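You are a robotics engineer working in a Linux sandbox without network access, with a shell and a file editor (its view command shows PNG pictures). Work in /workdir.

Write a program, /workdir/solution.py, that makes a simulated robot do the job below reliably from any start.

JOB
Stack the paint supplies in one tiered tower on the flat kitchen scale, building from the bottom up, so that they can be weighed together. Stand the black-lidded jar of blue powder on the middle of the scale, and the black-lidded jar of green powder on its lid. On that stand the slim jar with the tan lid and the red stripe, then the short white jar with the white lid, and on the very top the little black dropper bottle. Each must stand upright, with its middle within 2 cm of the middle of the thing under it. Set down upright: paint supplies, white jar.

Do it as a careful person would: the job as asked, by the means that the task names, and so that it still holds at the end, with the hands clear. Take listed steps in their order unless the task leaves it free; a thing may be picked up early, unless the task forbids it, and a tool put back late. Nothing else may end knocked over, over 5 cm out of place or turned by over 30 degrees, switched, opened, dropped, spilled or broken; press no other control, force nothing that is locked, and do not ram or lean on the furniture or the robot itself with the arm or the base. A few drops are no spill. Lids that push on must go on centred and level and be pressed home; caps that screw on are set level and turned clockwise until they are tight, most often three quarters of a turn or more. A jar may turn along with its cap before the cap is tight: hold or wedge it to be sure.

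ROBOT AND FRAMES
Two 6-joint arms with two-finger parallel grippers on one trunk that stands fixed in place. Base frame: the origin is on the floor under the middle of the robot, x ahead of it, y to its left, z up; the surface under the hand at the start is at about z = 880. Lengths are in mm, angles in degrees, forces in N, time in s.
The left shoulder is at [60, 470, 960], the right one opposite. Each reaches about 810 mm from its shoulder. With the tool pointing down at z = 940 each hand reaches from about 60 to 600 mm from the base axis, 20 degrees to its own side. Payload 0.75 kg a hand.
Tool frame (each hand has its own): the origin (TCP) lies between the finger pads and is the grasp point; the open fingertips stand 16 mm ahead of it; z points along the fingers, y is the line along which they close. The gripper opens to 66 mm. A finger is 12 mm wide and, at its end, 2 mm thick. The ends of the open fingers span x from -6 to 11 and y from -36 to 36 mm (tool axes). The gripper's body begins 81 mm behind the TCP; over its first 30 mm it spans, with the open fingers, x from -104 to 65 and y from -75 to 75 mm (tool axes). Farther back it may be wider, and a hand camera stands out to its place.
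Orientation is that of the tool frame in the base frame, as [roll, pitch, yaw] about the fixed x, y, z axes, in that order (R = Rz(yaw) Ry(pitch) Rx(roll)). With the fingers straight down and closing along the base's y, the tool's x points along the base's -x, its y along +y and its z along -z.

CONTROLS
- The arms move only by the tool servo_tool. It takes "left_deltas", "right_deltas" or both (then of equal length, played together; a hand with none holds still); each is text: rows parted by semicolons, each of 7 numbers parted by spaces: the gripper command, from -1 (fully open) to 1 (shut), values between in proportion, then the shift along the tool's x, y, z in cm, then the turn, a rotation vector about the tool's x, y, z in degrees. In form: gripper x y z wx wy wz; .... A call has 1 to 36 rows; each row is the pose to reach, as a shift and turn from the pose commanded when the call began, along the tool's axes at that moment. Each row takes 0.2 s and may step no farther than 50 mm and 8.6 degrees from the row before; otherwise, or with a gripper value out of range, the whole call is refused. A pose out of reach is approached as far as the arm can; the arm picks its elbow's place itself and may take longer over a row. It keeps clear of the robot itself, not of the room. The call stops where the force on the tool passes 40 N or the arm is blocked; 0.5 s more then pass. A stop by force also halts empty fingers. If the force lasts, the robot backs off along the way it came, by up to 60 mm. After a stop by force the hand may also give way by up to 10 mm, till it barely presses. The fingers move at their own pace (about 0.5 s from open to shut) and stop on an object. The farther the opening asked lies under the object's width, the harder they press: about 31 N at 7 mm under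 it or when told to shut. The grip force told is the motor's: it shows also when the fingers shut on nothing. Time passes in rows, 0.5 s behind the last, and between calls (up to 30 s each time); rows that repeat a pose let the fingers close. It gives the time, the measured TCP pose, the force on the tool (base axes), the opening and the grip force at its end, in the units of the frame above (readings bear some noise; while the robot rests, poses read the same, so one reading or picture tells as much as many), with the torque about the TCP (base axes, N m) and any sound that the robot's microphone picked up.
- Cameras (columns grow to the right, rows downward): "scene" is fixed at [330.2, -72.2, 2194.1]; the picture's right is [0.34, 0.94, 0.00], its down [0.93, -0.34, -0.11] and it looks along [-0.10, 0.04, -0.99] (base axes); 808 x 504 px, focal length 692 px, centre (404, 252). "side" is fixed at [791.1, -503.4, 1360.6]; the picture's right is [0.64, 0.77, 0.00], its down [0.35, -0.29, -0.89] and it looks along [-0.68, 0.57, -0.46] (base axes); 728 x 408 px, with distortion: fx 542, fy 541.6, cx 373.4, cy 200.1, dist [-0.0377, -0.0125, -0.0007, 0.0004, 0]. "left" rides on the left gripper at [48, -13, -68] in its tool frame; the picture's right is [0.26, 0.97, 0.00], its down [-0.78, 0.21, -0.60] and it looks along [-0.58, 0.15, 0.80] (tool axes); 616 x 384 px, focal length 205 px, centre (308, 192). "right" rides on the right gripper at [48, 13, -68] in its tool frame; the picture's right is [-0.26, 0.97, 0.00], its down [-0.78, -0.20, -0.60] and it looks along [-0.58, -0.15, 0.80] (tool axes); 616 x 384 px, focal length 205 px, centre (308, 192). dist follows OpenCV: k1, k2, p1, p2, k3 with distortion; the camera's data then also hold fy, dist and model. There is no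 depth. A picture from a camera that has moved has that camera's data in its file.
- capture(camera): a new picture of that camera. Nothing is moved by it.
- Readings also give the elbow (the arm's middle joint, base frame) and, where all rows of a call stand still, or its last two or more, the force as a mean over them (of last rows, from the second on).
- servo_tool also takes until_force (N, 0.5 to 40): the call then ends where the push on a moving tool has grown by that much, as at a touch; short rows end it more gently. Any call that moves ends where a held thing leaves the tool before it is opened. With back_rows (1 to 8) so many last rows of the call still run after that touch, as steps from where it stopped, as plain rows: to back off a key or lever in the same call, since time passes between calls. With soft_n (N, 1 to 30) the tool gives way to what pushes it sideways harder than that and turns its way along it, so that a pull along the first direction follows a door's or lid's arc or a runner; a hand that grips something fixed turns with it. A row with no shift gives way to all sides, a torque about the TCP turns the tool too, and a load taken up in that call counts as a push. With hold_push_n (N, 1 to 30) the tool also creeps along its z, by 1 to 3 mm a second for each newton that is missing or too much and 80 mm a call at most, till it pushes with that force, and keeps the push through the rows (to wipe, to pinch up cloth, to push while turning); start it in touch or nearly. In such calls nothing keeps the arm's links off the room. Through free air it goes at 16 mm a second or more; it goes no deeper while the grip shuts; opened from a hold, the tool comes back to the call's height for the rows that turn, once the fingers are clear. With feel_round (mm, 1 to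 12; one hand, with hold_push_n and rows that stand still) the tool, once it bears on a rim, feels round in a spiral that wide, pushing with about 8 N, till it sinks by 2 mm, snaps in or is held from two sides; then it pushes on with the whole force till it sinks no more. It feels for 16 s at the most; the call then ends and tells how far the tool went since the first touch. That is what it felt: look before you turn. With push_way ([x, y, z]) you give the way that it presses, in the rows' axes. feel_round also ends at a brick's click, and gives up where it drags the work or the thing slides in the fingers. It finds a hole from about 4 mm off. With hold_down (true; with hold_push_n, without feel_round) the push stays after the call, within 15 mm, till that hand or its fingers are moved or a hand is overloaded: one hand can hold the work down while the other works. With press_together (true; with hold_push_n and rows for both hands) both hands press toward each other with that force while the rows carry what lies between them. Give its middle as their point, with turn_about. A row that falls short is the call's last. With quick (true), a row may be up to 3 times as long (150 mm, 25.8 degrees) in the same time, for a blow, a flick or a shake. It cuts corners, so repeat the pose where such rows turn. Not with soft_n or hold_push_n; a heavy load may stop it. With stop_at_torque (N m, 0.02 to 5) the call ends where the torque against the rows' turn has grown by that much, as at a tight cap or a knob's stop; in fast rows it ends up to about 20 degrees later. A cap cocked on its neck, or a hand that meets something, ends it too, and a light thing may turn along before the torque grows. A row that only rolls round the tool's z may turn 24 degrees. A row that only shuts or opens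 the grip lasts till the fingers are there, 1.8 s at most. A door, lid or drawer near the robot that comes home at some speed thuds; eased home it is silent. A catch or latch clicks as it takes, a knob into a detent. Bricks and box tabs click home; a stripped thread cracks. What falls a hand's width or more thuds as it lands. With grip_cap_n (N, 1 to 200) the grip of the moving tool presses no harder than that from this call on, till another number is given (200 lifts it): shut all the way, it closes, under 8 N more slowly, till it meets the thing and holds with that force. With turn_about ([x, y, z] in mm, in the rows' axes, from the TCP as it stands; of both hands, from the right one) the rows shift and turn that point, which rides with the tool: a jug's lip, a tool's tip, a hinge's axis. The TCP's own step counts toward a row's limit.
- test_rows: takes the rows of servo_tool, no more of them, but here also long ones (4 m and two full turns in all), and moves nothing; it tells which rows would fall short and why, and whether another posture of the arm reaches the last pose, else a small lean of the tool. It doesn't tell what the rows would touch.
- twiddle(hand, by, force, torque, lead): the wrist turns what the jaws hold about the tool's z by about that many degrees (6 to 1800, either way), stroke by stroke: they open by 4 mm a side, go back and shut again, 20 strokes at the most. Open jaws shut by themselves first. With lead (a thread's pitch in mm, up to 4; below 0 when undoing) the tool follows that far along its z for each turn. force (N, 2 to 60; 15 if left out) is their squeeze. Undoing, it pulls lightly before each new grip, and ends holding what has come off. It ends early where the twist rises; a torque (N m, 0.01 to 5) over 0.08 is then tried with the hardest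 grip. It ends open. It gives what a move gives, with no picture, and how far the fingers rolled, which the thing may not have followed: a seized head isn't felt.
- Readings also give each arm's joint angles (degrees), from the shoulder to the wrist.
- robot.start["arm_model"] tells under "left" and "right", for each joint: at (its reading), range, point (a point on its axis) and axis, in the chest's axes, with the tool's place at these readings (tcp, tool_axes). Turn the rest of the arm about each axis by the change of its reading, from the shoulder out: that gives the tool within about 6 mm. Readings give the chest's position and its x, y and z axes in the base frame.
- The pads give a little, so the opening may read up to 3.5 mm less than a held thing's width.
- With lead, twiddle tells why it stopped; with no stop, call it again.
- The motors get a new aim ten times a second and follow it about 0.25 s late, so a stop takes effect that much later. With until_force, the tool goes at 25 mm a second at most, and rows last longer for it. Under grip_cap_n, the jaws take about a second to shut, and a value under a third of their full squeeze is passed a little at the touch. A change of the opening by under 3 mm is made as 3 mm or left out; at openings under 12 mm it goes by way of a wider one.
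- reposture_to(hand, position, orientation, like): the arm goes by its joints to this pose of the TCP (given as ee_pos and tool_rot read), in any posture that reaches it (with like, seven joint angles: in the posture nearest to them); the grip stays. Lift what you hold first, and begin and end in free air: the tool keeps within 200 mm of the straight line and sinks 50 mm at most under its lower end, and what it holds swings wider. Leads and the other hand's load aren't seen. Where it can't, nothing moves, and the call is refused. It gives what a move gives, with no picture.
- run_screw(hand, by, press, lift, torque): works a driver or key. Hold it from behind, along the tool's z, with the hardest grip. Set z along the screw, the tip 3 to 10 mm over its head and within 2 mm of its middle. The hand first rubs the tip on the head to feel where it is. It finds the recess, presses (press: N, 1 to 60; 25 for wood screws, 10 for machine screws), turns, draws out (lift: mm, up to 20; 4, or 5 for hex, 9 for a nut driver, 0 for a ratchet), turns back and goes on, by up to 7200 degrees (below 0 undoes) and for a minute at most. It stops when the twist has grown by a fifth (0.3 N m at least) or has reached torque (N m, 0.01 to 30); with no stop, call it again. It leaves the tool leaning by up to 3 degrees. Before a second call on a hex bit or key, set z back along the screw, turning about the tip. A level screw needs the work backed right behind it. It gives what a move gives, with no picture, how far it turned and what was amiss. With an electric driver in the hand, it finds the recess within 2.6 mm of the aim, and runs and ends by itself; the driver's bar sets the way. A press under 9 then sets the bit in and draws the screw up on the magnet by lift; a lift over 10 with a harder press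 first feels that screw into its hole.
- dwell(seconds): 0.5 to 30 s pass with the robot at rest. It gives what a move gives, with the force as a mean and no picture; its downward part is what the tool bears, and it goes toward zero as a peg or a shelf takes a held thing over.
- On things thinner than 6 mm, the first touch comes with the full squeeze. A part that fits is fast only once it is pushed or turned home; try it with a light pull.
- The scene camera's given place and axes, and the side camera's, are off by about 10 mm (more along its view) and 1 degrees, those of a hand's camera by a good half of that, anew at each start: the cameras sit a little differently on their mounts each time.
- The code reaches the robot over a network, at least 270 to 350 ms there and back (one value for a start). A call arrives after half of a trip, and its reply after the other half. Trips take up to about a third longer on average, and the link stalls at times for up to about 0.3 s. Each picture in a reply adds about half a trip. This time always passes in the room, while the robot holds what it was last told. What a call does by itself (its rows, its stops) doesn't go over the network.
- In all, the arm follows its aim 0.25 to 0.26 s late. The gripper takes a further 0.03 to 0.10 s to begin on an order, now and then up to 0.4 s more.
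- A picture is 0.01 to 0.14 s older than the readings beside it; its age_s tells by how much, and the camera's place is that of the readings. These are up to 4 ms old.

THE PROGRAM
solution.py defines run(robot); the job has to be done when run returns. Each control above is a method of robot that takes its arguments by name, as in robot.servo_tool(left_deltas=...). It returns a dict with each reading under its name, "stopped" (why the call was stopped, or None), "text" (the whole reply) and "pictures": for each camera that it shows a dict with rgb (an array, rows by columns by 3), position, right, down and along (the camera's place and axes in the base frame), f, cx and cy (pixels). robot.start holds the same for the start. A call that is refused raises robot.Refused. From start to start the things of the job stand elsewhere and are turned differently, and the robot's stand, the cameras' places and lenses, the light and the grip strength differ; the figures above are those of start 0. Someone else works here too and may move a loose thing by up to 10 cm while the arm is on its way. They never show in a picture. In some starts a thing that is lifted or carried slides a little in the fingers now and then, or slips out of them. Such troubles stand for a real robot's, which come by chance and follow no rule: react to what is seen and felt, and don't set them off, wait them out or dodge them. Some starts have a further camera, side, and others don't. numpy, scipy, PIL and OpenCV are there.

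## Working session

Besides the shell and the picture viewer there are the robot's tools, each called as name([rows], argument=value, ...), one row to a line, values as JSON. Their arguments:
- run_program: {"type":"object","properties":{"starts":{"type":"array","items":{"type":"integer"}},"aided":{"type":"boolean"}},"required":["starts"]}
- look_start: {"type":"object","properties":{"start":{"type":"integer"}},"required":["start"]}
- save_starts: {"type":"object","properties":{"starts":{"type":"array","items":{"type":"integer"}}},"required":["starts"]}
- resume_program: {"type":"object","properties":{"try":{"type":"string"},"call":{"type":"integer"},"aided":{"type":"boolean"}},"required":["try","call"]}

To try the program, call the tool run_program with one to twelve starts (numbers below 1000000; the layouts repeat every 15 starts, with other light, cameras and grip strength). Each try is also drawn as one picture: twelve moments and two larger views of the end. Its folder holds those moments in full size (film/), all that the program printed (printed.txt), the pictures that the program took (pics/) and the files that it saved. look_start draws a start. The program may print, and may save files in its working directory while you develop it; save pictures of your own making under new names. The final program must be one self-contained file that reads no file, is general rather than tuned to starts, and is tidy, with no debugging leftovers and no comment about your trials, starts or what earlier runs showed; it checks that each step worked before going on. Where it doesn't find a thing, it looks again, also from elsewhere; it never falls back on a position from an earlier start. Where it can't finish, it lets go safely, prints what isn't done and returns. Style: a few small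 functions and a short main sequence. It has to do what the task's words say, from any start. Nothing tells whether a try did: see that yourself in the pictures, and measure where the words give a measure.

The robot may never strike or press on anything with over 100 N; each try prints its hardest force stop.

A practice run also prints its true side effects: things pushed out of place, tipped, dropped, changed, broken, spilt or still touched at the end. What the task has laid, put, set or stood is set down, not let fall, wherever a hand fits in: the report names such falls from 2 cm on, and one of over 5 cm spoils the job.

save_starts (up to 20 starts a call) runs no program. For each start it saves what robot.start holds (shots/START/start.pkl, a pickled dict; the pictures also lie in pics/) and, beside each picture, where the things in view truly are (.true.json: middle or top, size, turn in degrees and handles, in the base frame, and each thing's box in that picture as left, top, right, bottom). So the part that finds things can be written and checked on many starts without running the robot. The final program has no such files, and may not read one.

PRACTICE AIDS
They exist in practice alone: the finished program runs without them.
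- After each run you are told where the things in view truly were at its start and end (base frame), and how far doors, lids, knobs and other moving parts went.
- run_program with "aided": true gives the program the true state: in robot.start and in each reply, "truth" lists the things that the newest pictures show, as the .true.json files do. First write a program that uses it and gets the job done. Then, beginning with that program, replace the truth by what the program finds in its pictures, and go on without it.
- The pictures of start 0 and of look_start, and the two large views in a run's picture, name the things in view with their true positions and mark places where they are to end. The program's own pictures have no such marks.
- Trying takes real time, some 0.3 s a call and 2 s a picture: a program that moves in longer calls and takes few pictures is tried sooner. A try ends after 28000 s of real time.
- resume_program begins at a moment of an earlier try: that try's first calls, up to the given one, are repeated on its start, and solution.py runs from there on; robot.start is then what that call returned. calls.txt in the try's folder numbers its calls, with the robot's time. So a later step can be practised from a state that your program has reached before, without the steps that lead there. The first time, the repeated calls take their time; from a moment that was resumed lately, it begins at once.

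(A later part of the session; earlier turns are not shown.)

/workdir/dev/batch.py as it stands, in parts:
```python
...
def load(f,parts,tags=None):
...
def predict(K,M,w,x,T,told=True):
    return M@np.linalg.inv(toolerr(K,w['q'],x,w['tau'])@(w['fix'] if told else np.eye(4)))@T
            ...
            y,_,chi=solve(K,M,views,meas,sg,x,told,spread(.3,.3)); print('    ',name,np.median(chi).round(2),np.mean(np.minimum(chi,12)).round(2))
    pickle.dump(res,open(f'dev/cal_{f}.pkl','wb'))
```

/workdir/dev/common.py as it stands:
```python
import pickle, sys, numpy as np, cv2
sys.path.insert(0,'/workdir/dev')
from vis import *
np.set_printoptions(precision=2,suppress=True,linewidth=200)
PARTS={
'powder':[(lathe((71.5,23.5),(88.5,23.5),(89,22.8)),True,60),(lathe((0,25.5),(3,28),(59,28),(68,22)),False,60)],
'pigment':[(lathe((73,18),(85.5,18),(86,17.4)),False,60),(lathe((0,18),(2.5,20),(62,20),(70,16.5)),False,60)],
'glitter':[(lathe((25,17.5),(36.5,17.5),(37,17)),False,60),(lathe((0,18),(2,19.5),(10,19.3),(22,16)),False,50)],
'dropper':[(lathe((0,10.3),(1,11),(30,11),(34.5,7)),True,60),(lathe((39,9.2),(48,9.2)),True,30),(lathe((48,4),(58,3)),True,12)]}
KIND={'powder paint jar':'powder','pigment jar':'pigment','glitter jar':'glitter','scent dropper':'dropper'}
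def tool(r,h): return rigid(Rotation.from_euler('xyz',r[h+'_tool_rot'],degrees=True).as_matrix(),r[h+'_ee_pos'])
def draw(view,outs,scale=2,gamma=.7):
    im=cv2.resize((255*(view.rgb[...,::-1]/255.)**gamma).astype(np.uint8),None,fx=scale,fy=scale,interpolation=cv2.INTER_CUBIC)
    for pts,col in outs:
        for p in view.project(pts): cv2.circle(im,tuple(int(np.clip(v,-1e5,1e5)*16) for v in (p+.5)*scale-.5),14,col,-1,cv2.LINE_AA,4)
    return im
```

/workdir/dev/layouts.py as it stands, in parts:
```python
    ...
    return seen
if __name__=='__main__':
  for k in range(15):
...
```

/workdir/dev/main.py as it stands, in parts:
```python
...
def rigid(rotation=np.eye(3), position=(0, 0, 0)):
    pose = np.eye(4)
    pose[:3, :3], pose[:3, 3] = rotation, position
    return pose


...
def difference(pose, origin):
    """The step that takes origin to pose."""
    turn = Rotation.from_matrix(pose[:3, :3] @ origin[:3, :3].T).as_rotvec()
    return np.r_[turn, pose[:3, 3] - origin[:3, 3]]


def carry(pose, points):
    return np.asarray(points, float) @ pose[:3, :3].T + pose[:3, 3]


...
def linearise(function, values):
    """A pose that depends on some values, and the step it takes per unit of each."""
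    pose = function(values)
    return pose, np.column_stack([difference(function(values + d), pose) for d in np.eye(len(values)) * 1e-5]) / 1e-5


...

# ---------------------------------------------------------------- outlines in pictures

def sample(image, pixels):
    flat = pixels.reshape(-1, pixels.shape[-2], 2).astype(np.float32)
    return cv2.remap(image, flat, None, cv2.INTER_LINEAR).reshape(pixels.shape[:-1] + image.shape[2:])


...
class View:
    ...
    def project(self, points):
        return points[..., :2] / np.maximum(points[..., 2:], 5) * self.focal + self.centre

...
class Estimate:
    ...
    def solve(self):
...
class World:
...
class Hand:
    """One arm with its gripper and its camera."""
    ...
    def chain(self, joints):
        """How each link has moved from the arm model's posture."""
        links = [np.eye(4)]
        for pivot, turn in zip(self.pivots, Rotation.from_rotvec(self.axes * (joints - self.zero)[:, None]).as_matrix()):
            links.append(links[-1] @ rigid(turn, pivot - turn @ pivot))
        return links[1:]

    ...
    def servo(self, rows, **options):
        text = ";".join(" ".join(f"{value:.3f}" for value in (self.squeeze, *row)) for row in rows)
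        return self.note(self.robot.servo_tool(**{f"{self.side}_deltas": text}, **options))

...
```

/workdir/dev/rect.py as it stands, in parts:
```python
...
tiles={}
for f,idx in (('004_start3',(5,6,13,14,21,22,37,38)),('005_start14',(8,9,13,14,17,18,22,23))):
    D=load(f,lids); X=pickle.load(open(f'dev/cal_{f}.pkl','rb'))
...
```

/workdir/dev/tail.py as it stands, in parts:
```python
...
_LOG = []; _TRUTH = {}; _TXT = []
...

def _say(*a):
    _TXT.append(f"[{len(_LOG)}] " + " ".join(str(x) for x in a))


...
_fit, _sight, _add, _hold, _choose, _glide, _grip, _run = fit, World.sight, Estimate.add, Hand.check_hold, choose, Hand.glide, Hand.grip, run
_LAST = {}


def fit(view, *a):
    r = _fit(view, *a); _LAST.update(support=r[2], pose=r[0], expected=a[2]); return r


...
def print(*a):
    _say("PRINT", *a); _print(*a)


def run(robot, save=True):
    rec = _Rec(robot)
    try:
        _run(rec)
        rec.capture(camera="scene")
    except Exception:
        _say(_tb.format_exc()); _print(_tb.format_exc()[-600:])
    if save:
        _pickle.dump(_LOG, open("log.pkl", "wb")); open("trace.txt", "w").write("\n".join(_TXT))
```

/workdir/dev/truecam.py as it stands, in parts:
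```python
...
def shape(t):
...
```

run_program(starts=[0], aided=true)

```text
start 0: the program ran to its end; ended at 227 s after 181 calls; force stops 0; side effects: dropper is still touched; picture: runs/007_start0/film.png
truly, at the start (base frame, mm): powder paint jar middle [292.0, 265.0, 923.0], turned 95.0 degrees; kitchen scale middle [343.0, -24.0, 889.0], turned -105.0 degrees; powder paint jar middle [397.0, -263.0, 923.0], turned -108.0 degrees; lid middle [292.0, 265.0, 962.0], turned 95.0 degrees; pigment jar middle [271.0, -280.0, 921.0], turned 112.0 degrees; lid middle [397.0, -263.0, 962.0], turned -108.0 degrees; glitter jar middle [460.0, 120.0, 897.0], turned -90.0 degrees; lid middle [271.0, -280.0, 962.0], turned 112.0 degrees; scent dropper middle [400.0, 230.0, 902.0], turned -90.0 degrees; lid middle [460.0, 120.0, 913.0], turned -90.0 degrees; kitchen scale tare button middle [246.0, -55.0, 899.0], slid to -0.0 (shut 0.0, open 2.0); dropper cap middle [400.0, 230.0, 928.0], turned -90.0 degrees; gas valve knob middle [610.0, -282.0, 1076.0], turned to 90.0 degrees (shut 0.0, open 180.0); igniter button middle [612.0, -319.0, 1096.0], slid to -0.0 (shut 0.0, open 5.0); gas torch middle [619.0, -312.0, 1109.0], turned -75.0 degrees; jig middle [582.0, -114.0, 889.0], turned -76.0 degrees
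truly, at the end (base frame, mm): powder paint jar middle [342.0, -24.0, 941.0], turned 76.0 degrees; kitchen scale middle [343.0, -24.0, 889.0], turned -105.0 degrees; powder paint jar middle [342.0, -27.0, 1030.0], turned -93.0 degrees; lid middle [342.0, -24.0, 980.0], turned 76.0 degrees; pigment jar middle [342.0, -26.0, 1118.0], turned 128.0 degrees; lid middle [342.0, -27.0, 1069.0], turned -93.0 degrees; glitter jar middle [342.0, -30.0, 1180.0], turned -120.0 degrees; lid middle [342.0, -26.0, 1159.0], turned 128.0 degrees; scent dropper middle [387.0, 244.0, 973.0], turned -90.0 degrees; lid middle [342.0, -30.0, 1196.0], turned -120.0 degrees; dropper cap middle [387.0, 244.0, 999.0], turned -90.0 degrees; bead string middle [535.0, 285.0, 896.0], turned -89.0 degrees; bead string middle [535.0, 281.0, 888.0], turned -89.0 degrees; bead string middle [536.0, 294.0, 896.0], turned -89.0 degrees; bead string middle [537.0, 290.0, 888.0], turned -89.0 degrees; bead string middle [537.0, 299.0, 888.0], turned -89.0 degrees
truly, parts that move: kitchen scale tare button slides from 0 (shut) to 2 (open) mm: -0 at the start, -0 to -0 on the way, -0 at the end; gas valve knob turns from 0 (shut) to 180 (open) degrees: 90 at the start, 90 to 90 on the way, 90 at the end; igniter button slides from 0 (shut) to 5 (open) mm: -0 at the start, -0 to -0 on the way, -0 at the end; forceps ring handle turns from 0 (shut) to 24 (open) degrees: 0 at the start, 0 to 0 on the way, 0 at the end; powder box latch turns from 0 (shut) to 115 (open) degrees: 115 at the start, 115 to 115 on the way, 115 at the end
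,
                 ~~~~~~~~~~~~~~~~~~~~~~~^^^^^^^^^^^^^^^^^^^^^^^^^^^^^^^^^^^^^^^^^^^^^^^^^
                                         orientation=orientation.tolist(), like=like.tolist())):
                                         ^^^^^^^^^^^^^^^^^^^^^^^^^^^^^^^^^^^^^^^^^^^^^^^^^^^^^
  File "solution.py", line 676, in call
    r = getattr(s.robot, name)(**kw)
    return self._answer()
           ~~~~~~~~~~~~^^
Refused: it found no way there; nothing moved
```

```bash
cd /workdir; d=$(ls -d runs/*_start0 | tail -1); wc -l $d/trace.txt; head -75 $d/trace.txt | cut -c1-170
```

```text
285 runs/007_start0/trace.txt
[4]   sight scene blue po True s=0.65 chi=0.2 d=1346 miss [-8.  -3.3 -9.7] err [-0.9 -1.8  0. ] tilt 0
[4]   sight scene green p True s=0.73 chi=1.5 d=1327 miss [-2.7 -1.7  2.6] err [-1.6  0.1 -0. ] tilt 0
[4]   sight scene slim ja True s=0.58 chi=3.0 d=1344 miss [-4.7  0.6 14.3] err [-1.1 -0.7 -0. ] tilt 0
[4]   sight scene white j True s=0.64 chi=0.8 d=1347 miss [ 4.9  1.1 11.8] err [ 0.4  2.3 -0. ] tilt 0
[4]   sight scene dropper True s=0.77 chi=0.2 d=1355 miss [ 2.6 -0.4  2.8] err [ 0.   1.5 -0. ] tilt 0
[4]   sight scene kitchen False s=0.28 chi=-1.0 d=1323 miss [ 1.3 -1.7  6.8] err [0. 0. 0.] tilt 0
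[5]   sight left blue po True s=0.71 chi=2.7 d=335 miss [-15.8  -4.1   2.2] err [-2.7  1.3 -0. ] tilt 0
[5]   sight left white j False s=0.31 chi=-1.0 d=508 miss [-1.4 -1.1  2.7] err [-1.7  2.  -0. ] tilt 0
[5]   sight left dropper True s=0.70 chi=2.4 d=416 miss [-0.9 -5.6  1. ] err [ 0.6  0.7 -0.1] tilt 0
[5]   sight left kitchen True s=0.71 chi=0.3 d=539 miss [-2.3  3.3  2.7] err [ 0.5 -1.9  0. ] tilt 0
[6]   sight right green p True s=0.67 chi=2.9 d=402 miss [ -9.7 -19.5   1.7] err [-0.5  0.1 -0. ] tilt 0
[6]   sight right slim ja True s=0.57 chi=0.9 d=317 miss [ 5.5  3.6 -0.4] err [-1.4  0.5  0.1] tilt 0
[6]   sight right kitchen True s=0.52 chi=1.4 d=496 miss [ 9.1 -0.8 -3.8] err [-4.  0.  0.] tilt 0
[6] PLAN blue powder jar left height 44 tilt 50 turn 0 spot [339. -24. 898.]
[8]   sight left blue po True s=0.70 chi=5.5 d=234 miss [ 2.8  5.4 -3. ] err [0.4 1.8 0.1] tilt 0
[8]   sight left white j False s=0.38 chi=-1.0 d=406 miss [-1.5 -0.9  2.7] err [ 1.1  2.6 -0. ] tilt 0
[8]   sight left dropper True s=0.69 chi=0.8 d=312 miss [ 0.5 -2.6  0.4] err [-0.8  2.2 -0.1] tilt 0
[8]   sight left kitchen True s=0.58 chi=0.6 d=445 miss [0.1 0.4 3. ] err [-0.9 -0.3  0. ] tilt 0
[9]   glide [ 24.1  -3.4 -56.3] left [-0.8  1.9 -0.3] [-0.1 -0.1  0.7] q [ 3.2 34.1 -1.2] F [-1.6, -1.6, 7.9]
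[10]   sight left blue po True s=0.67 chi=8.8 d=176 miss [1.  2.  0.5] err [1.5 1.7 0.2] tilt 0
[10]   sight left slim ja False s=0.39 chi=-1.0 d=627 miss [-0.1 -7.7  1.1] err [ 3.2 -2.5  0. ] tilt 0
[10]   sight left white j True s=0.54 chi=0.4 d=356 miss [-1.7 -0.3 -1.2] err [1.5 2.3 0. ] tilt 0
[10]   sight left kitchen True s=0.50 chi=1.0 d=401 miss [-0.3 -0.4  1.2] err [ 1.2 -1.2  0. ] tilt 0
[11]   glide [ 13.2   2.3 -33.7] left [-0.3  1.7  0. ] [0.2 0.2 0.4] q [ 3.9 23.9 -2.1] F [1.4, 2.0, 8.6]
[12]   sight left blue po True s=0.46 chi=1.5 d=143 miss [ 0.6 -0.9  0.7] err [1.7 2.1 0.1] tilt 0
[12]   sight left kitchen True s=0.58 chi=3.3 d=382 miss [-0.8  0.9  2.5] err [ 1.6 -1.3  0. ] tilt 0
[13]   glide [  9.1   2.4 -22.7] left [-0.6  1.2  1. ] [-0.1 -0.2  0.6] q [ 3.8 17.4 -2.4] F [-1.6, -1.7, 8.2]
[14]   glide [-0.6  1.2  1. ] left [-0.5  0.1  2.4] [ 0.2  0.  -0.4] q [ 2.7 16.6 -0.3] F [1.4, -2.8, 6.7]
[15]   glide [-0.5  0.1  2.4] left [ 1.6 -0.7  4.4] [-0.2 -0.8 -0. ] q [ 2.3 17.4 -0.5] F [3.5, -2.1, -4.4]
[16]   glide [ 1.6 -0.7  4.4] left [2.  0.1 4.3] [ 0.1 -0.9 -0.1] q [ 2.9 17.6 -0.9] F [0.3, -2.5, -10.7]
[17]   glide [2.  0.1 4.3] left [ 1.5 -0.1  2. ] [-0.1 -0.5 -0.1] q [ 2.3 17.6 -0.3] F [-0.6, -2.4, -8.0]
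[18]   sight left blue po True s=0.48 chi=3.7 d=120 miss [-0.6 -0.6 -1. ] err [1.8 2.  0.1] tilt 0
[18]   sight left kitchen True s=0.58 chi=3.0 d=370 miss [-0.6  0.8  2.6] err [ 1.9 -1.5  0. ] tilt 0
[19]   glide [  8.7   0.3 -16.5] left [ -5.5   0.3 -11.3] [-0.2  1.9  0.3] q [ 2.1 11.9 -0.3] F [1.1, 1.3, 7.6]
[20]   glide [ -5.5   0.3 -11.3] left [-1.8  0.6 -2. ] [0.3 0.5 0. ] q [ 3.1 11.7 -0.7] F [0.8, -0.1, 5.9]
[21]   glide [-1.8  0.6 -2. ] left [ 0.7 -0.1  0.6] [-0.  0.  0.] q [ 1.6 11.7  0.5] F [0.2, -1.5, 9.0]
[22]   grip 1 53.1
[23]   glide [ 0.  0. 30.] left [ 5.2 -1.9 12.9] [-0.2 -2.1 -0.2] q [ 1.4 19.6  0.5] F [-0.4, -3.4, -13.7]
[24]   hold blue po open=53.1 s=0.41 foot [292.4 272.  898.7] in [24.2  0.2 34.2] lean [-0.  -0.6] err [2.4 2.  3.7] tilt 2
[25]   glide [-45.4  -2.1 113.6] left [-1.5 -4.8 -0.4] [-0.7  0.2 -2. ] q [-0.1 48.   2.8] F [3.1, -1.9, -10.4]
[26]   hold blue po open=53.1 s=0.50 foot [ 262.7  302.  1013.2] in [23.8  0.4 34.6] lean [-2.9  1.2] err [4.7 1.  4.2] tilt 1
[28]   hold blue po open=53.1 s=0.49 foot [390.7 112.4 990.6] in [23.9  0.5 34.6] lean [-0.2 -3. ] err [4.7 3.4 0.6] tilt 5
[28]   sight left green p True s=0.64 chi=1.6 d=465 miss [ 0.2 -9.   0.1] err [ 3.  -0.6 -0.1] tilt 0
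[28]   sight left slim ja True s=0.51 chi=0.7 d=475 miss [ 1.8  1.4 -1. ] err [ 3.3 -1.6  0.1] tilt 0
[28]   sight left white j True s=0.52 chi=0.1 d=231 miss [-0.  -0.3  0.1] err [2.7 2.2 0.1] tilt 0
[29]   glide [  95.1 -106.2  -71.4] left [-0.5  0.3  1.6] [-0.3 -0.3  0.3] q [ 3.2 35.3 -1.2] F [-9.5, 15.2, -2.0]
[30]   hold blue po open=53.1 s=0.50 foot [345.5 -25.4 920.8] in [23.9  0.5 34.6] lean [-0.  -0.4] err [3.5 1.6 3.8] tilt 4
[31]   glide [ -0.7   0.6 -13.7] left [-5.5  0.8 -7.9] [-0.1  0.9 -0. ] q [ 3.1 32.7 -0.7] F [3.1, -1.9, 7.1]
[32]   glide [-5.5  0.8 -7.9] left [0.5 1.1 3.1] [-0.1 -0.   0. ] q [ 3.2 31.9 -0.7] F [3.8, -6.3, 5.6]
[33]   glide [0.5 1.1 3.1] left [1.5 0.8 4.2] [ 0.  -0.4  0.1] q [ 3.3 32.3 -0.9] F [-4.5, 6.8, -2.1]
[34]   glide [1.5 0.8 4.2] left [2.4 0.2 4.6] [ 0.1 -0.7  0. ] q [ 3.7 32.6 -1.2] F [-8.2, 12.4, -5.0]
[35]   glide [2.4 0.2 4.6] left [ 0.9 -0.3  2.2] [ 0.1 -0.4  0. ] q [ 3.7 32.7 -1.3] F [-8.4, 11.0, -3.8]
[36]   hold blue po open=53.1 s=0.47 foot [344.7 -23.7 905.3] in [24.   0.5 34.5] lean [ 0.5 -0.5] err [2.7 1.3 3.3] tilt 4
[37] stopped stopped in row 4 (left hand): the force on the tool changed by as much
[37]   glide [  1.    0.2 -12.2] left [ -2.8  -0.6 -14.6] [-0.   0.6  0.1] q [ 3.8 31.5 -1.6] F [0.8, -0.8, -0.2]
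[38]   hold blue po open=53.1 s=0.51 foot [347.2 -26.9 908. ] in [23.9  0.6 34.5] lean [-0.3  0.6] err [4.2 1.1 3. ] tilt 3
[39] stopped stopped in row 3 (left hand): the force on the tool changed by as much
[39]   glide [ -2.   -0.2 -14.9] left [ -2.3  -0.7 -14.1] [-0.   0.6  0.1] q [ 3.8 31.6 -1.6] F [-2.3, 4.0, -3.0]
[40]   hold blue po open=53.1 s=0.50 foot [347.1 -26.8 907.7] in [23.9  0.6 34.6] lean [-0.2  0.4] err [4.1 1.2 3.7] tilt 3
[41] stopped stopped in row 3 (left hand): the force on the tool changed by as much
[41]   glide [ -2.   -0.2 -14.6] left [ -1.7  -1.1 -13.7] [-0.1  0.3  0.1] q [ 3.9 31.9 -1.8] F [-2.7, 2.8, -1.9]
[42]   hold blue po open=53.1 s=0.51 foot [347.  -25.8 906.9] in [24.   0.6 34.5] lean [-0.1  0.2] err [4.  1.2 2.9] tilt 3
[43] stopped stopped in row 3 (left hand): the force on the tool changed by as much
[43]   glide [ -1.3  -0.6 -13.8] left [ -2.2  -0.7 -14. ] [-0.1  0.5  0.1] q [ 4.1 31.7 -2. ] F [-1.7, 0.7, -1.1]
[44]   hold blue po open=53.1 s=0.49 foot [346.9 -26.4 907.2] in [23.9  0.6 34.6] lean [-0.2  0.4] err [3.9 1.6 3.2] tilt 3
[45] stopped stopped in row 2 (left hand): the force on the tool changed by as much
[45]   glide [ -1.6  -0.2 -14.1] left [ -1.7  -1.8 -13.7] [-0.1  0.3 -0.5] q [ 3.5 31.9 -1.1] F [-4.8, 7.0, -3.6]
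[46]   hold blue po open=53.1 s=0.49 foot [347.6 -25.2 906.9] in [24.   0.6 34.5] lean [-0.1  0.2] err [3.6 1.8 2.9] tilt 3
[47]   grip -1 66.0
[48]   glide [-79.7  -1.6  25.2] left [-3.7  0.   7.7] [-0.  -0.9  0.1] q [ 4.3 30.2 -2.3] F [10.0, -15.7, 0.7]
[49]   sight left blue po True s=0.58 chi=3.0 d=181 miss [-1.2 -2.1 -1.7] err [ 4.4 -0.6 -0. ] tilt 0
[49]   sight left green p True s=0.64 chi=0.3 d=408 miss [ 0.4 -0.7  0.5] err [ 4.6 -0.6 -0.2] tilt 0
[49]   sight left white j True s=0.58 chi=2.8 d=239 miss [0.3 0.6 0.7] err [4.3 2.  0.2] tilt 0
[49]   sight left kitchen True s=0.69 chi=0.2 d=191 miss [ 0.3 -0.3 -0.8] err [ 4.  -0.3  0.1] tilt 0
[51]   sight scene blue po True s=0.59 chi=0.3 d=1299 miss [0.3 0.3 0.4] err [ 4.6 -0.7  0. ] tilt 0
```

```bash
cd /workdir; cat > dev/fric.py <<'E'
import sys,pickle; sys.path.insert(0,'/workdir/dev')
from main import *
np.set_printoptions(precision=2,suppress=True,linewidth=200,sign=' ')
log=pickle.load(open(sys.argv[1]+'/log.pkl','rb'))
class R: pass
r=R(); r.start=log[0][2]; w=World(); H={s:Hand(r,s,w.estimate) for s in('left','right')}
m=r.start['arm_model']
home={s:rigid(Rotation.from_matrix(np.array(m[s]['tool_axes']).T).as_matrix(),np.array(m[s]['tcp'])+r.start['chest position']) for s in H}
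def ik(s,T,q):
    for _ in range(6):
        p,J=linearise(lambda q:H[s].chain(q)[-1]@home[s],q); q=q+np.linalg.solve(J,difference(T,p))
    return q
cmd={};last={}
for i,(n,kw,rep) in enumerate(log):
    if isinstance(rep,str) or n in('start','capture'): continue
    if n=='reposture_to':
        s=kw['hand']; cmd[s]=rigid(Rotation.from_euler('xyz',kw['orientation'],degrees=True).as_matrix(),kw['position'])
    else:
        s='left' if 'left_deltas' in kw else 'right'; row=np.array(kw[s+'_deltas'].split(';')[-1].split(),float)
        if cmd[s] is not None: cmd[s]=cmd[s]@rigid(Rotation.from_rotvec(row[4:],degrees=True).as_matrix(),row[1:4]*10)
        if rep['stopped']: cmd[s]=None
    q=np.radians(rep[s+'_joint angles'])[Hand.JOINTS]
    if cmd[s] is not None and int(sys.argv[2])<=i<int(sys.argv[3]):
        print(i,n[:5],s[0],'moved',np.degrees(q-last.get(s,q)).round(1),'cmd-meas',np.degrees(ik(s,cmd[s],q)-q).round(2),'F',rep[s+'_wrist_force'][2])
    last[s]=q
E
python dev/fric.py runs/007_start0 0 85; python - <<'E'
import pickle
log=pickle.load(open('/workdir/runs/007_start0/log.pkl','rb'))
print(log[37][1], log[37][2]['stopped']); print(log[-1])
E
```

```text
1 repos l moved [ 0.  0.  0.  0.  0.  0.] cmd-meas [-0.64 -0.51  0.16  0.66 -0.5  -1.09] F 10.2
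2 repos r moved [ 0.  0.  0.  0.  0.  0.] cmd-meas [ 0.64 -0.82  0.45 -0.53 -0.68  0.58] F 8.1
6 repos l moved [ -7.8  12.3   8.3   1.2 -25.2  -1.6] cmd-meas [ 0.2   0.34  0.17 -0.53 -0.76  0.49] F 8.2
8 servo l moved [ -0.4   7.5   7.4   2.7 -15.4  -0.7] cmd-meas [-0.01  0.49  0.17 -0.02 -0.74  0.08] F 7.9
10 servo l moved [ -0.3   6.3   3.6   0.7 -10.2  -0.9] cmd-meas [ 0.08  0.52 -0.03 -0.34 -0.51  0.35] F 8.6
12 servo l moved [-0.1  5.4  1.4 -0.1 -6.5 -0.3] cmd-meas [ 0.06  0.36  0.11 -0.59 -0.74  1.01] F 8.2
13 servo l moved [ 0.   0.1  0.3 -1.1 -0.8  2.1] cmd-meas [ 0.08 -0.09 -0.07 -0.77  0.07  0.69] F 6.7
14 servo l moved [ 0.   0.   0.1 -0.4  0.8 -0.2] cmd-meas [-0.02 -0.54 -0.42  0.01  0.02  0.01] F -4.4
15 servo l moved [ 0.   0.   0.   0.6  0.2 -0.4] cmd-meas [ 0.04 -1.04 -0.68 -0.14 -0.2   0.17] F -10.7
16 servo l moved [ 0.1 -0.3 -0.1 -0.6  0.   0.6] cmd-meas [-0.04 -1.16 -0.82  0.32 -0.4  -0.38] F -8.0
18 servo l moved [ 0.1  3.2 -0.1 -0.2 -5.7  0. ] cmd-meas [ 0.02  0.12  0.11  0.28 -0.59 -0.12] F 7.6
19 servo l moved [ 0.   1.   0.7  1.  -0.2 -0.4] cmd-meas [ 0.01  0.17  0.25 -1.09 -0.34  1.  ] F 5.9
20 servo l moved [ 0.   0.1  0.4 -1.5  0.   1.2] cmd-meas [ 0.09  0.11  0.07 -1.26 -0.16  1.32] F 9.0
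21 servo l moved [ 0.   0.   0.  -0.1  0.   0.1] cmd-meas [ 0.09  0.11  0.07 -1.16 -0.16  1.22] F 5.2
22 servo l moved [-0.2 -3.4 -2.5 -0.1  7.9 -0.1] cmd-meas [ 0.32 -1.09 -1.03 -1.24  0.14  1.51] F -13.7
24 servo l moved [  0.8 -19.7 -10.7  -1.5  28.4   2.3] cmd-meas [-0.06 -1.14 -0.87  0.23 -0.14 -0.38] F -10.4
26 repos l moved [  6.5  47.9 -38.6   0.7  -4.5  -3.1] cmd-meas [ 0.13  0.13 -1.19 -0.06 -0.29 -0.03] F -4.6
28 servo l moved [ 11.9  18.6 -11.4   2.6  -8.2  -0.9] cmd-meas [ 0.2  -0.14 -1.3   0.02 -0.18 -0.03] F -2.0
30 servo l moved [ 0.1  0.9  0.4 -0.1 -2.6  0.5] cmd-meas [ 0.05 -0.43  0.24  0.29 -0.51 -0.33] F 7.1
31 servo l moved [ 0.   0.   1.8  0.1 -0.8  0. ] cmd-meas [-0.1  -0.56 -0.13  0.57 -0.09 -0.75] F 5.6
32 servo l moved [ 0.   0.   0.   0.1  0.4 -0.2] cmd-meas [-0.25 -0.68 -0.56  0.63  0.06 -0.73] F -2.1
33 servo l moved [-0.2  0.  -0.1  0.4  0.3 -0.3] cmd-meas [-0.13 -0.84 -0.89  0.18 -0.05 -0.4 ] F -5.0
34 servo l moved [ 0.   0.  -0.4  0.   0.1 -0.1] cmd-meas [-0.11 -0.97 -0.92  0.01 -0.31 -0.21] F -3.8
49 repos l moved [-10.9 -65.6  22.5  -4.1  43.7   2. ] cmd-meas [-0.04 -0.51  0.06 -0.24  0.3   0.31] F 8.7
53 repos r moved [-23.1  34.7  -6.   12.1 -25.9 -21.9] cmd-meas [-0.23  0.23 -0.97  0.25 -0.19 -0.16] F -5.8
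55 servo r moved [  0.8   6.7   3.3   3.1 -10.9   0.4] cmd-meas [ 0.16  0.14  0.16 -0.03 -0.57  0.08] F 6.6
56 servo r moved [ 0.5  0.3  0.8 -0.7 -0.6  1.2] cmd-meas [-0.09 -0.05  0.3   0.39 -0.4  -0.5 ] F 6.6
58 servo r moved [ 0.5  5.   2.4  2.5 -7.1 -2.8] cmd-meas [ 0.11  0.1   0.12  0.39 -0.63 -0.42] F 6.8
60 servo r moved [ 0.4  4.4  0.6  2.7 -4.9 -2.7] cmd-meas [ 0.26 -0.27  0.17 -0.11 -0.42  0.24] F 6.5
62 servo r moved [ 0.6  2.8  0.4  1.7 -3.1 -1.5] cmd-meas [ 0.2  -0.17  0.07 -0.26 -0.35  0.37] F 5.8
63 servo r moved [ 0.2  0.1  0.   0.1 -0.2 -0.1] cmd-meas [-0.   -0.27  0.07 -0.36 -0.15  0.47] F 3.9
64 servo r moved [-0.1 -2.  -1.9 -4.2  5.8  4.5] cmd-meas [ 0.1  -1.66 -1.02 -0.69  0.06  0.96] F -10.8
66 servo r moved [ -3.2 -17.9  -5.9  -5.   21.2   5.1] cmd-meas [-0.01 -1.32 -0.97 -0.02  0.17  0.26] F -8.9
68 repos r moved [ 19.8  18.7 -18.9 -13.6  -1.4  18.5] cmd-meas [ 0.3  -0.04 -0.83 -0.54 -0.81  0.35] F -5.1
70 servo r moved [ 13.7  14.7 -17.4  -0.8   2.6   4.7] cmd-meas [ 0.13 -0.24 -1.08 -0.09  0.27 -0.2 ] F -7.1
72 servo r moved [-0.1  0.3  0.9  0.2 -1.7 -0.1] cmd-meas [-0.18 -0.19  0.05  0.29 -0.33 -0.6 ] F 6.4
73 servo r moved [-0.3  0.3  0.7  0.2 -0.5 -0.4] cmd-meas [-0.27 -0.35  0.2   0.57 -0.41 -0.75] F 5.9
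80 repos r moved [ -9.6 -53.2  24.3   1.5  28.   -4.8] cmd-meas [ 0.84 -0.62  0.15 -0.63  0.22  0.58] F 6.9
84 repos r moved [ -6.4   7.6   9.6  -0.5 -21.3   0.4] cmd-meas [-0.06  0.28  0.32 -0.12 -0.75  0.17] F 5.9
{'camera': 'left'} None
('reposture_to', {'hand': 'left', 'position': [388.0334597710672, 99.71045668829895, 1260.2866559105564], 'orientation': [179.85227880655574, 53.9197999795413, 131.88949400299734], 'like': [33.8, -13.0, 0.0, 138.4, 0.0, -0.9, -0.0]}, 'it found no way there; nothing moved')
```

```bash
cd /workdir
python - <<'E'
s=open('/workdir/dev/tail.py').read()
s=s.replace("""    r = _fit(view, *a); _LAST.update(support=r[2], pose=r[0], expected=a[2]); return r""","""    r = _fit(view, *a); _LAST.update(support=r[2], pose=r[0], expected=a[2])
    px = view.project(a[1](r[0])[0]); _OUT.setdefault(_IDX(), []).append((px, sample(a[0], px) > .99, r[2])); return r""")
s=s.replace("_LAST = {}\n","_LAST = {}; _OUT = {}\n")
s=s.replace("""def _say(*a):
    _TXT.append(f"[{len(_LOG)}] \"""","""def _IDX():
    return _LOG[-1][2].get("_i", len(_LOG) - 1) if isinstance(_LOG[-1][2], dict) else len(_LOG) - 1


def _say(*a):
    _TXT.append(f"[{_IDX()}] \"""")
s=s.replace("""open("trace.txt", "w")""","""_pickle.dump(_OUT, open("out.pkl", "wb")); open("trace.txt", "w")""")
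open('/workdir/dev/tail.py','w').write(s)
E
cat > dev/replay.py <<'E'
import sys,pickle,numpy as np
class End(BaseException): pass
class Fake:
    class Refused(Exception): pass
    def __init__(s,log): s.log=log; s.i=0; s.start=log[0][2]; s.last=s.start
    @staticmethod
    def kind(n,kw):
        if n=='capture': return 'cap'
        if n=='servo_tool':
            v=np.array((kw.get('left_deltas') or kw['right_deltas']).split(';')[-1].split(),float)
            if not v[1:].any(): return 'grip'
        return 'move'
    def __getattr__(s,n):
        def call(**kw):
            k=s.kind(n,kw); L=s.log
            if k=='move':
                while s.i+1<len(L) and s.kind(*L[s.i+1][:2])=='move':
                    s.i+=1
                    if not isinstance(L[s.i][2],str): s.last=dict(L[s.i][2],_i=s.i)
                return s.last
            while True:
                s.i+=1
                if s.i>=len(L): raise End
                if s.kind(*L[s.i][:2])==k and (k!='cap' or L[s.i][1]==kw): break
            r=dict(L[s.i][2],_i=s.i)
            if k=='grip': s.last=r
            return r
        return call
def load(aided,patch=None):
    src=open('/workdir/dev/main.py').read()
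    for a,b in (patch or []):
        assert a in src,a
        src=src.replace(a,b)
    g={'__name__':'sol'}; exec(compile(src+f"\nAIDED={aided}\n"+open('/workdir/dev/tail.py').read(),'sol','exec'),g); return g
def replay(run,aided,patch=None):
    g=load(aided,patch)
    try: g['run'](Fake(pickle.load(open(run+'/log.pkl','rb'))),False)
    except End: pass
    return g
if __name__=='__main__':
    g=replay(sys.argv[1],len(sys.argv)>2)
    open('/tmp/trace.txt','w').write('\n'.join(g['_TXT'])); pickle.dump(g['_OUT'],open(sys.argv[1]+'/out.pkl','wb'))
E
cat > dev/show.py <<'E'
import sys,pickle,numpy as np,cv2
run=sys.argv[1]; log=pickle.load(open(run+'/log.pkl','rb')); out=pickle.load(open(run+'/out.pkl','rb')); ims=[]
for a in sys.argv[2:]:
    i=int(a.split(':')[0]); cam=log[i][1]['camera']; rgb=log[i][2]['pictures'][cam]['rgb']; O=out.get(i,[])
    h,w=rgb.shape[:2]
    if ':' in a:
        px=O[int(a.split(':')[1])][0]; c=(px.min(0)+px.max(0))/2; z=min(440/(np.ptp(px[:,0])+24),480/(np.ptp(px[:,1])+24)); W,H=480,480
    else: c=np.array([w,h])/2; W,H=(770,480); z=W/w
    sg=1 if cam=='scene' else -1
    A=np.array([[sg*z,0,W/2-sg*z*c[0]],[0,sg*z,H/2-sg*z*c[1]]])
    im=cv2.warpAffine((255*(rgb[...,::-1]/255.)**.75).astype(np.uint8),A,(W,H),flags=cv2.INTER_CUBIC)
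    for px,vis,s in O:
        for p,v in zip(px@A[:,:2].T+A[:,2],vis): cv2.circle(im,tuple(int(np.clip(x,-1e5,1e5)*16) for x in p),20,(0,255,0) if v else (0,0,255),-1,cv2.LINE_AA,4)
    cv2.putText(im,a,(5,20),0,.6,(0,255,255),2); ims.append(im)
rows=[[]]
for im in ims:
    if sum(x.shape[1] for x in rows[-1])+im.shape[1]>1930: rows.append([])
    rows[-1].append(im)
rows=[np.hstack(r) for r in rows]; W=max(r.shape[1] for r in rows)
cv2.imwrite('/workdir/dev/m1.png',np.vstack([np.pad(r,((0,0),(0,W-r.shape[1]),(0,0))) for r in rows]))
E
python dev/replay.py runs/007_start0 aided | tail -3; grep -n "hold\|PLAN" /tmp/trace.txt | awk 'NR%3==1' | cut -c1-150; python dev/show.py runs/007_start0 9:0 11:0 17:0 23:0 25:0 27:0 29:0 48:0
```

```text
14:[5] PLAN blue powder jar left height 44 tilt 50 turn 0 spot [339.2 -24.  898. ]
40:[27]   hold blue po open=53.1 s=0.50 foot [389.1 112.4 990.5] in [23.9  0.5 34.6] lean [-0.1 -3.1] err [3.1 3.4 0.5] tilt 5
54:[37]   hold blue po open=53.1 s=0.50 foot [346.6 -26.4 908.2] in [23.9  0.5 34.6] lean [-0.2  0.5] err [3.6 1.6 3.2] tilt 3
63:[43]   hold blue po open=53.1 s=0.48 foot [346.4 -25.8 907.4] in [23.9  0.7 34.6] lean [-0.2  0.3] err [3.4 2.2 3.4] tilt 3
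104:[65]   hold green p open=55.0 s=0.53 foot [ 397.1 -263.   895.4] in [25.4  0.7 36.5] lean [3.1 1.1] err [ 5.1 -0.   1.4] tilt 2
112:[71]   hold green p open=55.0 s=0.49 foot [ 346.5  -22.  1009.9] in [25.5  0.9 36.5] lean [-0.2  0.2] err [ 6.5  2.  -0.1] tilt 1
135:[83] PLAN slim jar right height 46 tilt 50 turn 0 spot [ 347.6  -25.3 1076.1]
152:[100]   hold slim ja open=38.0 s=0.54 foot [ 389.  -157.  1104.3] in [29.5  0.4 33.8] lean [-2.6  1.3] err [ 9.  -1.   1.3] tilt 4
165:[110]   hold slim ja open=38.0 s=0.59 foot [ 348.2  -25.9 1084.3] in [29.4  0.4 33.8] lean [-0.1  0.1] err [ 6.2  0.1 -0.7] tilt 1
174:[116]   hold slim ja open=38.0 s=0.58 foot [ 347.3  -25.6 1076.6] in [29.4  0.4 33.9] lean [0.2 0.2] err [ 6.3  0.4 -1.4] tilt 1
205:[142]   hold white j open=31.5 s=0.43 foot [ 423.   153.5 1013.3] in [21.6  0.2 17. ] lean [ 3.2 -1.5] err [5.  4.5 0.3] tilt 1
215:[151]   hold white j open=31.5 s=0.53 foot [ 346.7  -23.7 1170.2] in [21.5  0.3 17.4] lean [ 0.2 -0.5] err [5.7 4.3 1.2] tilt 2
224:[157]   hold white j open=31.5 s=0.53 foot [ 347.2  -25.1 1164.3] in [21.4  0.2 17.4] lean [ 0.1 -0.2] err [6.2 3.9 0.3] tilt 2
255:[180]   hold dropper open=18.9 s=0.65 foot [391.9 245.3 951.5] in [20.9  0.5 15.4] lean [-1.3  0.9] err [4.9 1.3 1.5] tilt 0
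```

View /workdir/dev/m1.png

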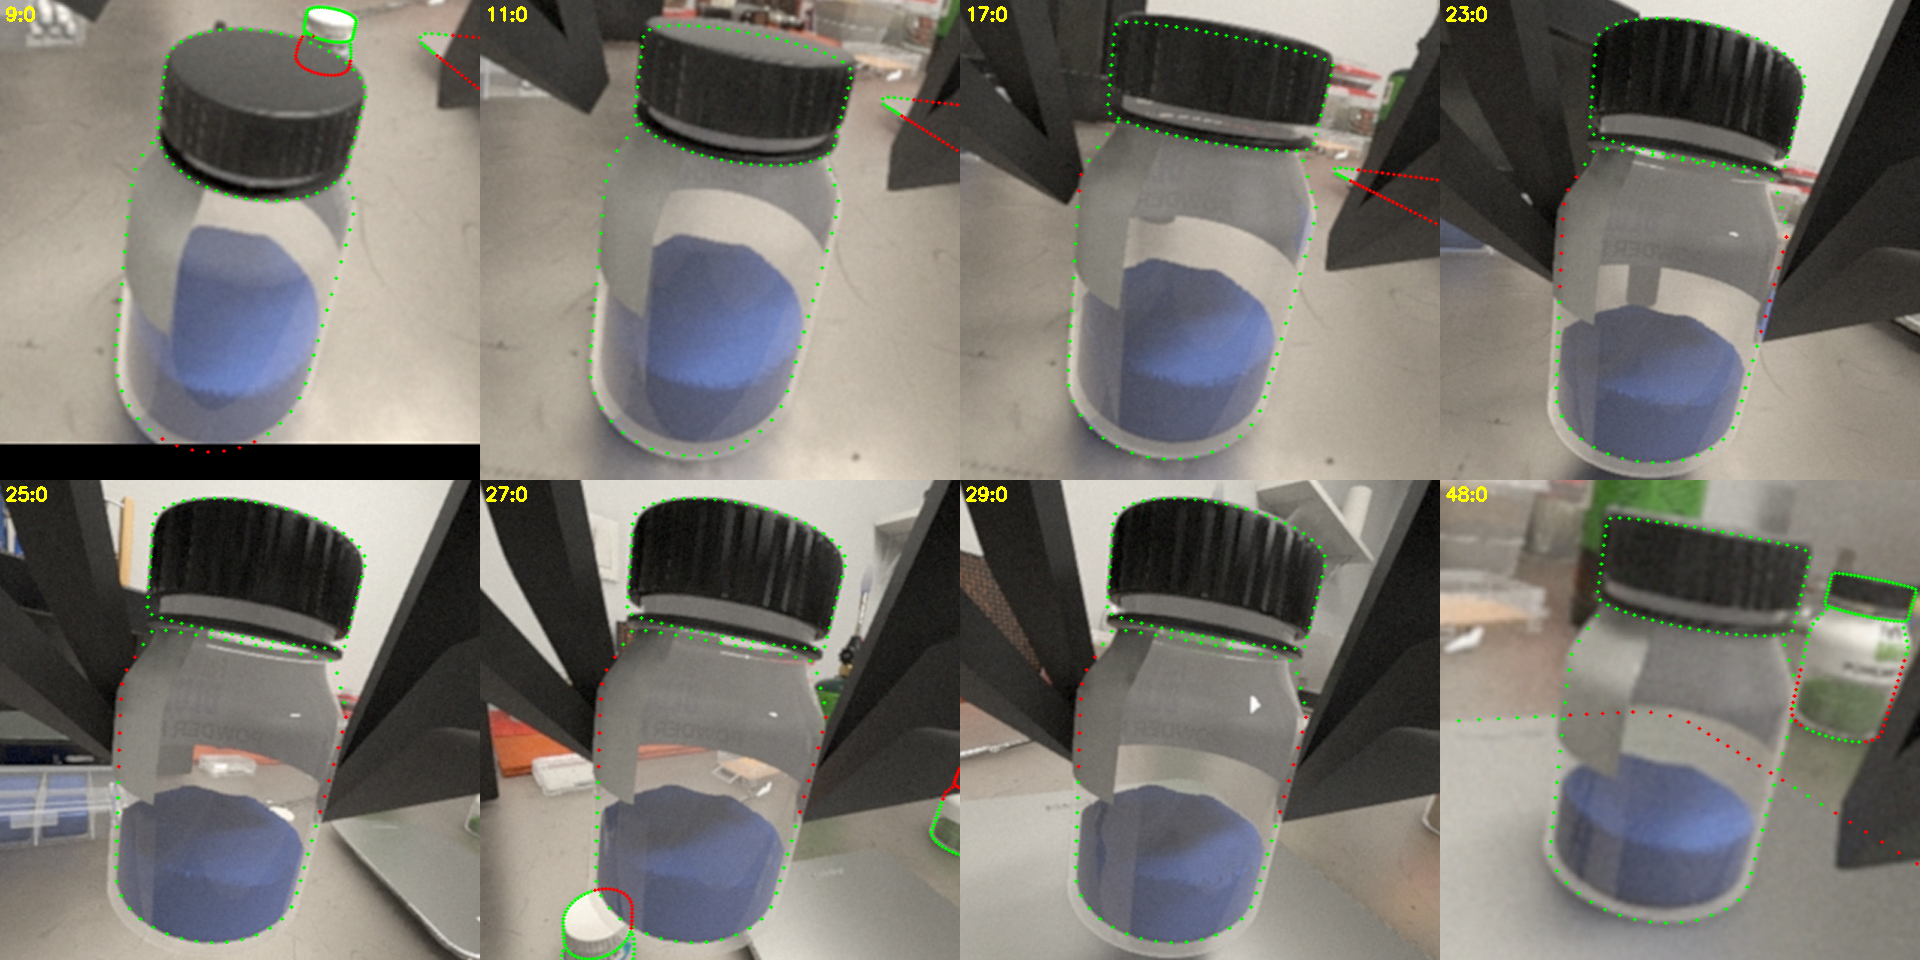

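```bash
cd /workdir; cat > dev/profile.py <<'E'
import sys; sys.path.insert(0,'/workdir/dev')
from batch import *
import batch
acc={k:[] for k in PARTS}; front={k:[] for k in PARTS}
rs=np.arange(0,33,.125); zs=np.arange(-6,95,.125); Rr,Zz=np.meshgrid(rs,zs)
for f in ['004_start3','005_start14','003_start0','003_start5']:
    D=load(f,None); X=pickle.load(open(f'dev/cal_{f}.pkl','rb'))
    for h,(K,M,views) in D.items():
        for w in views:
            v=w['v']; g=np.sqrt(sum((cv2.Sobel(v.smooth,cv2.CV_32F,*o)**2).mean(2) for o in((1,0),(0,1))))/8
            for name,T in w['things']:
                e=predict(K,M,w,X[h],T)
                if e[2,3]<40 or np.linalg.norm(e[:3,3])>215: continue
                c=np.linalg.inv(e)[:3,3]; d=np.hypot(*c[:2]); a0=np.arctan2(c[1],c[0])
                for sg in(-1,1):
                    a=a0+sg*np.arccos(Rr/d); P=np.dstack([Rr*np.cos(a),Rr*np.sin(a),Zz]); px=v.project(carry(e,P))
                    m=sample(w['free'],px); acc[name].append((np.minimum(sample(g,px),12)*m,m))
                rad={'powder':(23.5,26),'pigment':(18,18),'glitter':(17.5,18),'dropper':(9.2,11)}[name]
                rr=np.where(zs>{'powder':60,'pigment':60,'glitter':20,'dropper':36}[name],*rad)
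                a=a0+np.linspace(-.5,.5,9); P=np.dstack([rr[:,None]*np.cos(a),rr[:,None]*np.sin(a),zs[:,None]+0*a]); px=v.project(carry(e,P))
                front[name].append(sample(v.rgb,px))
ims=[]
for k in acc:
    G=sum(a for a,m in acc[k])/np.maximum(sum(m for a,m in acc[k]),1); im=cv2.cvtColor(np.clip(G*26,0,255).astype(np.uint8),cv2.COLOR_GRAY2BGR)
    im=np.hstack([im]+[np.clip(255*(x[...,::-1]/255)**.7,0,255).astype(np.uint8) for x in front[k][:20]])[::-1].copy()
    for z in range(0,95,5): y=int((zs[-1]-z)*8); cv2.line(im,(0,y),(12,y),(0,255,255)); cv2.putText(im,str(z),(14,y+4),0,.4,(0,255,255)); im[y,:264:8]=(0,255,255); im[y,264::9]=(0,255,255)
    for r in range(5,33,5): im[::8,r*8]=(0,255,255)
    ims.append(im); print(k,len(front[k]))
cv2.imwrite('dev/m1.png',np.hstack(ims))
E
python dev/profile.py
```

```text
powder 14
pigment 10
glitter 12
dropper 22/workdir/dev/profile.py:16: RuntimeWarning: invalid value encountered in arccos
  a=a0+sg*np.arccos(Rr/d); P=np.dstack([Rr*np.cos(a),Rr*np.sin(a),Zz]); px=v.project(carry(e,P))
```

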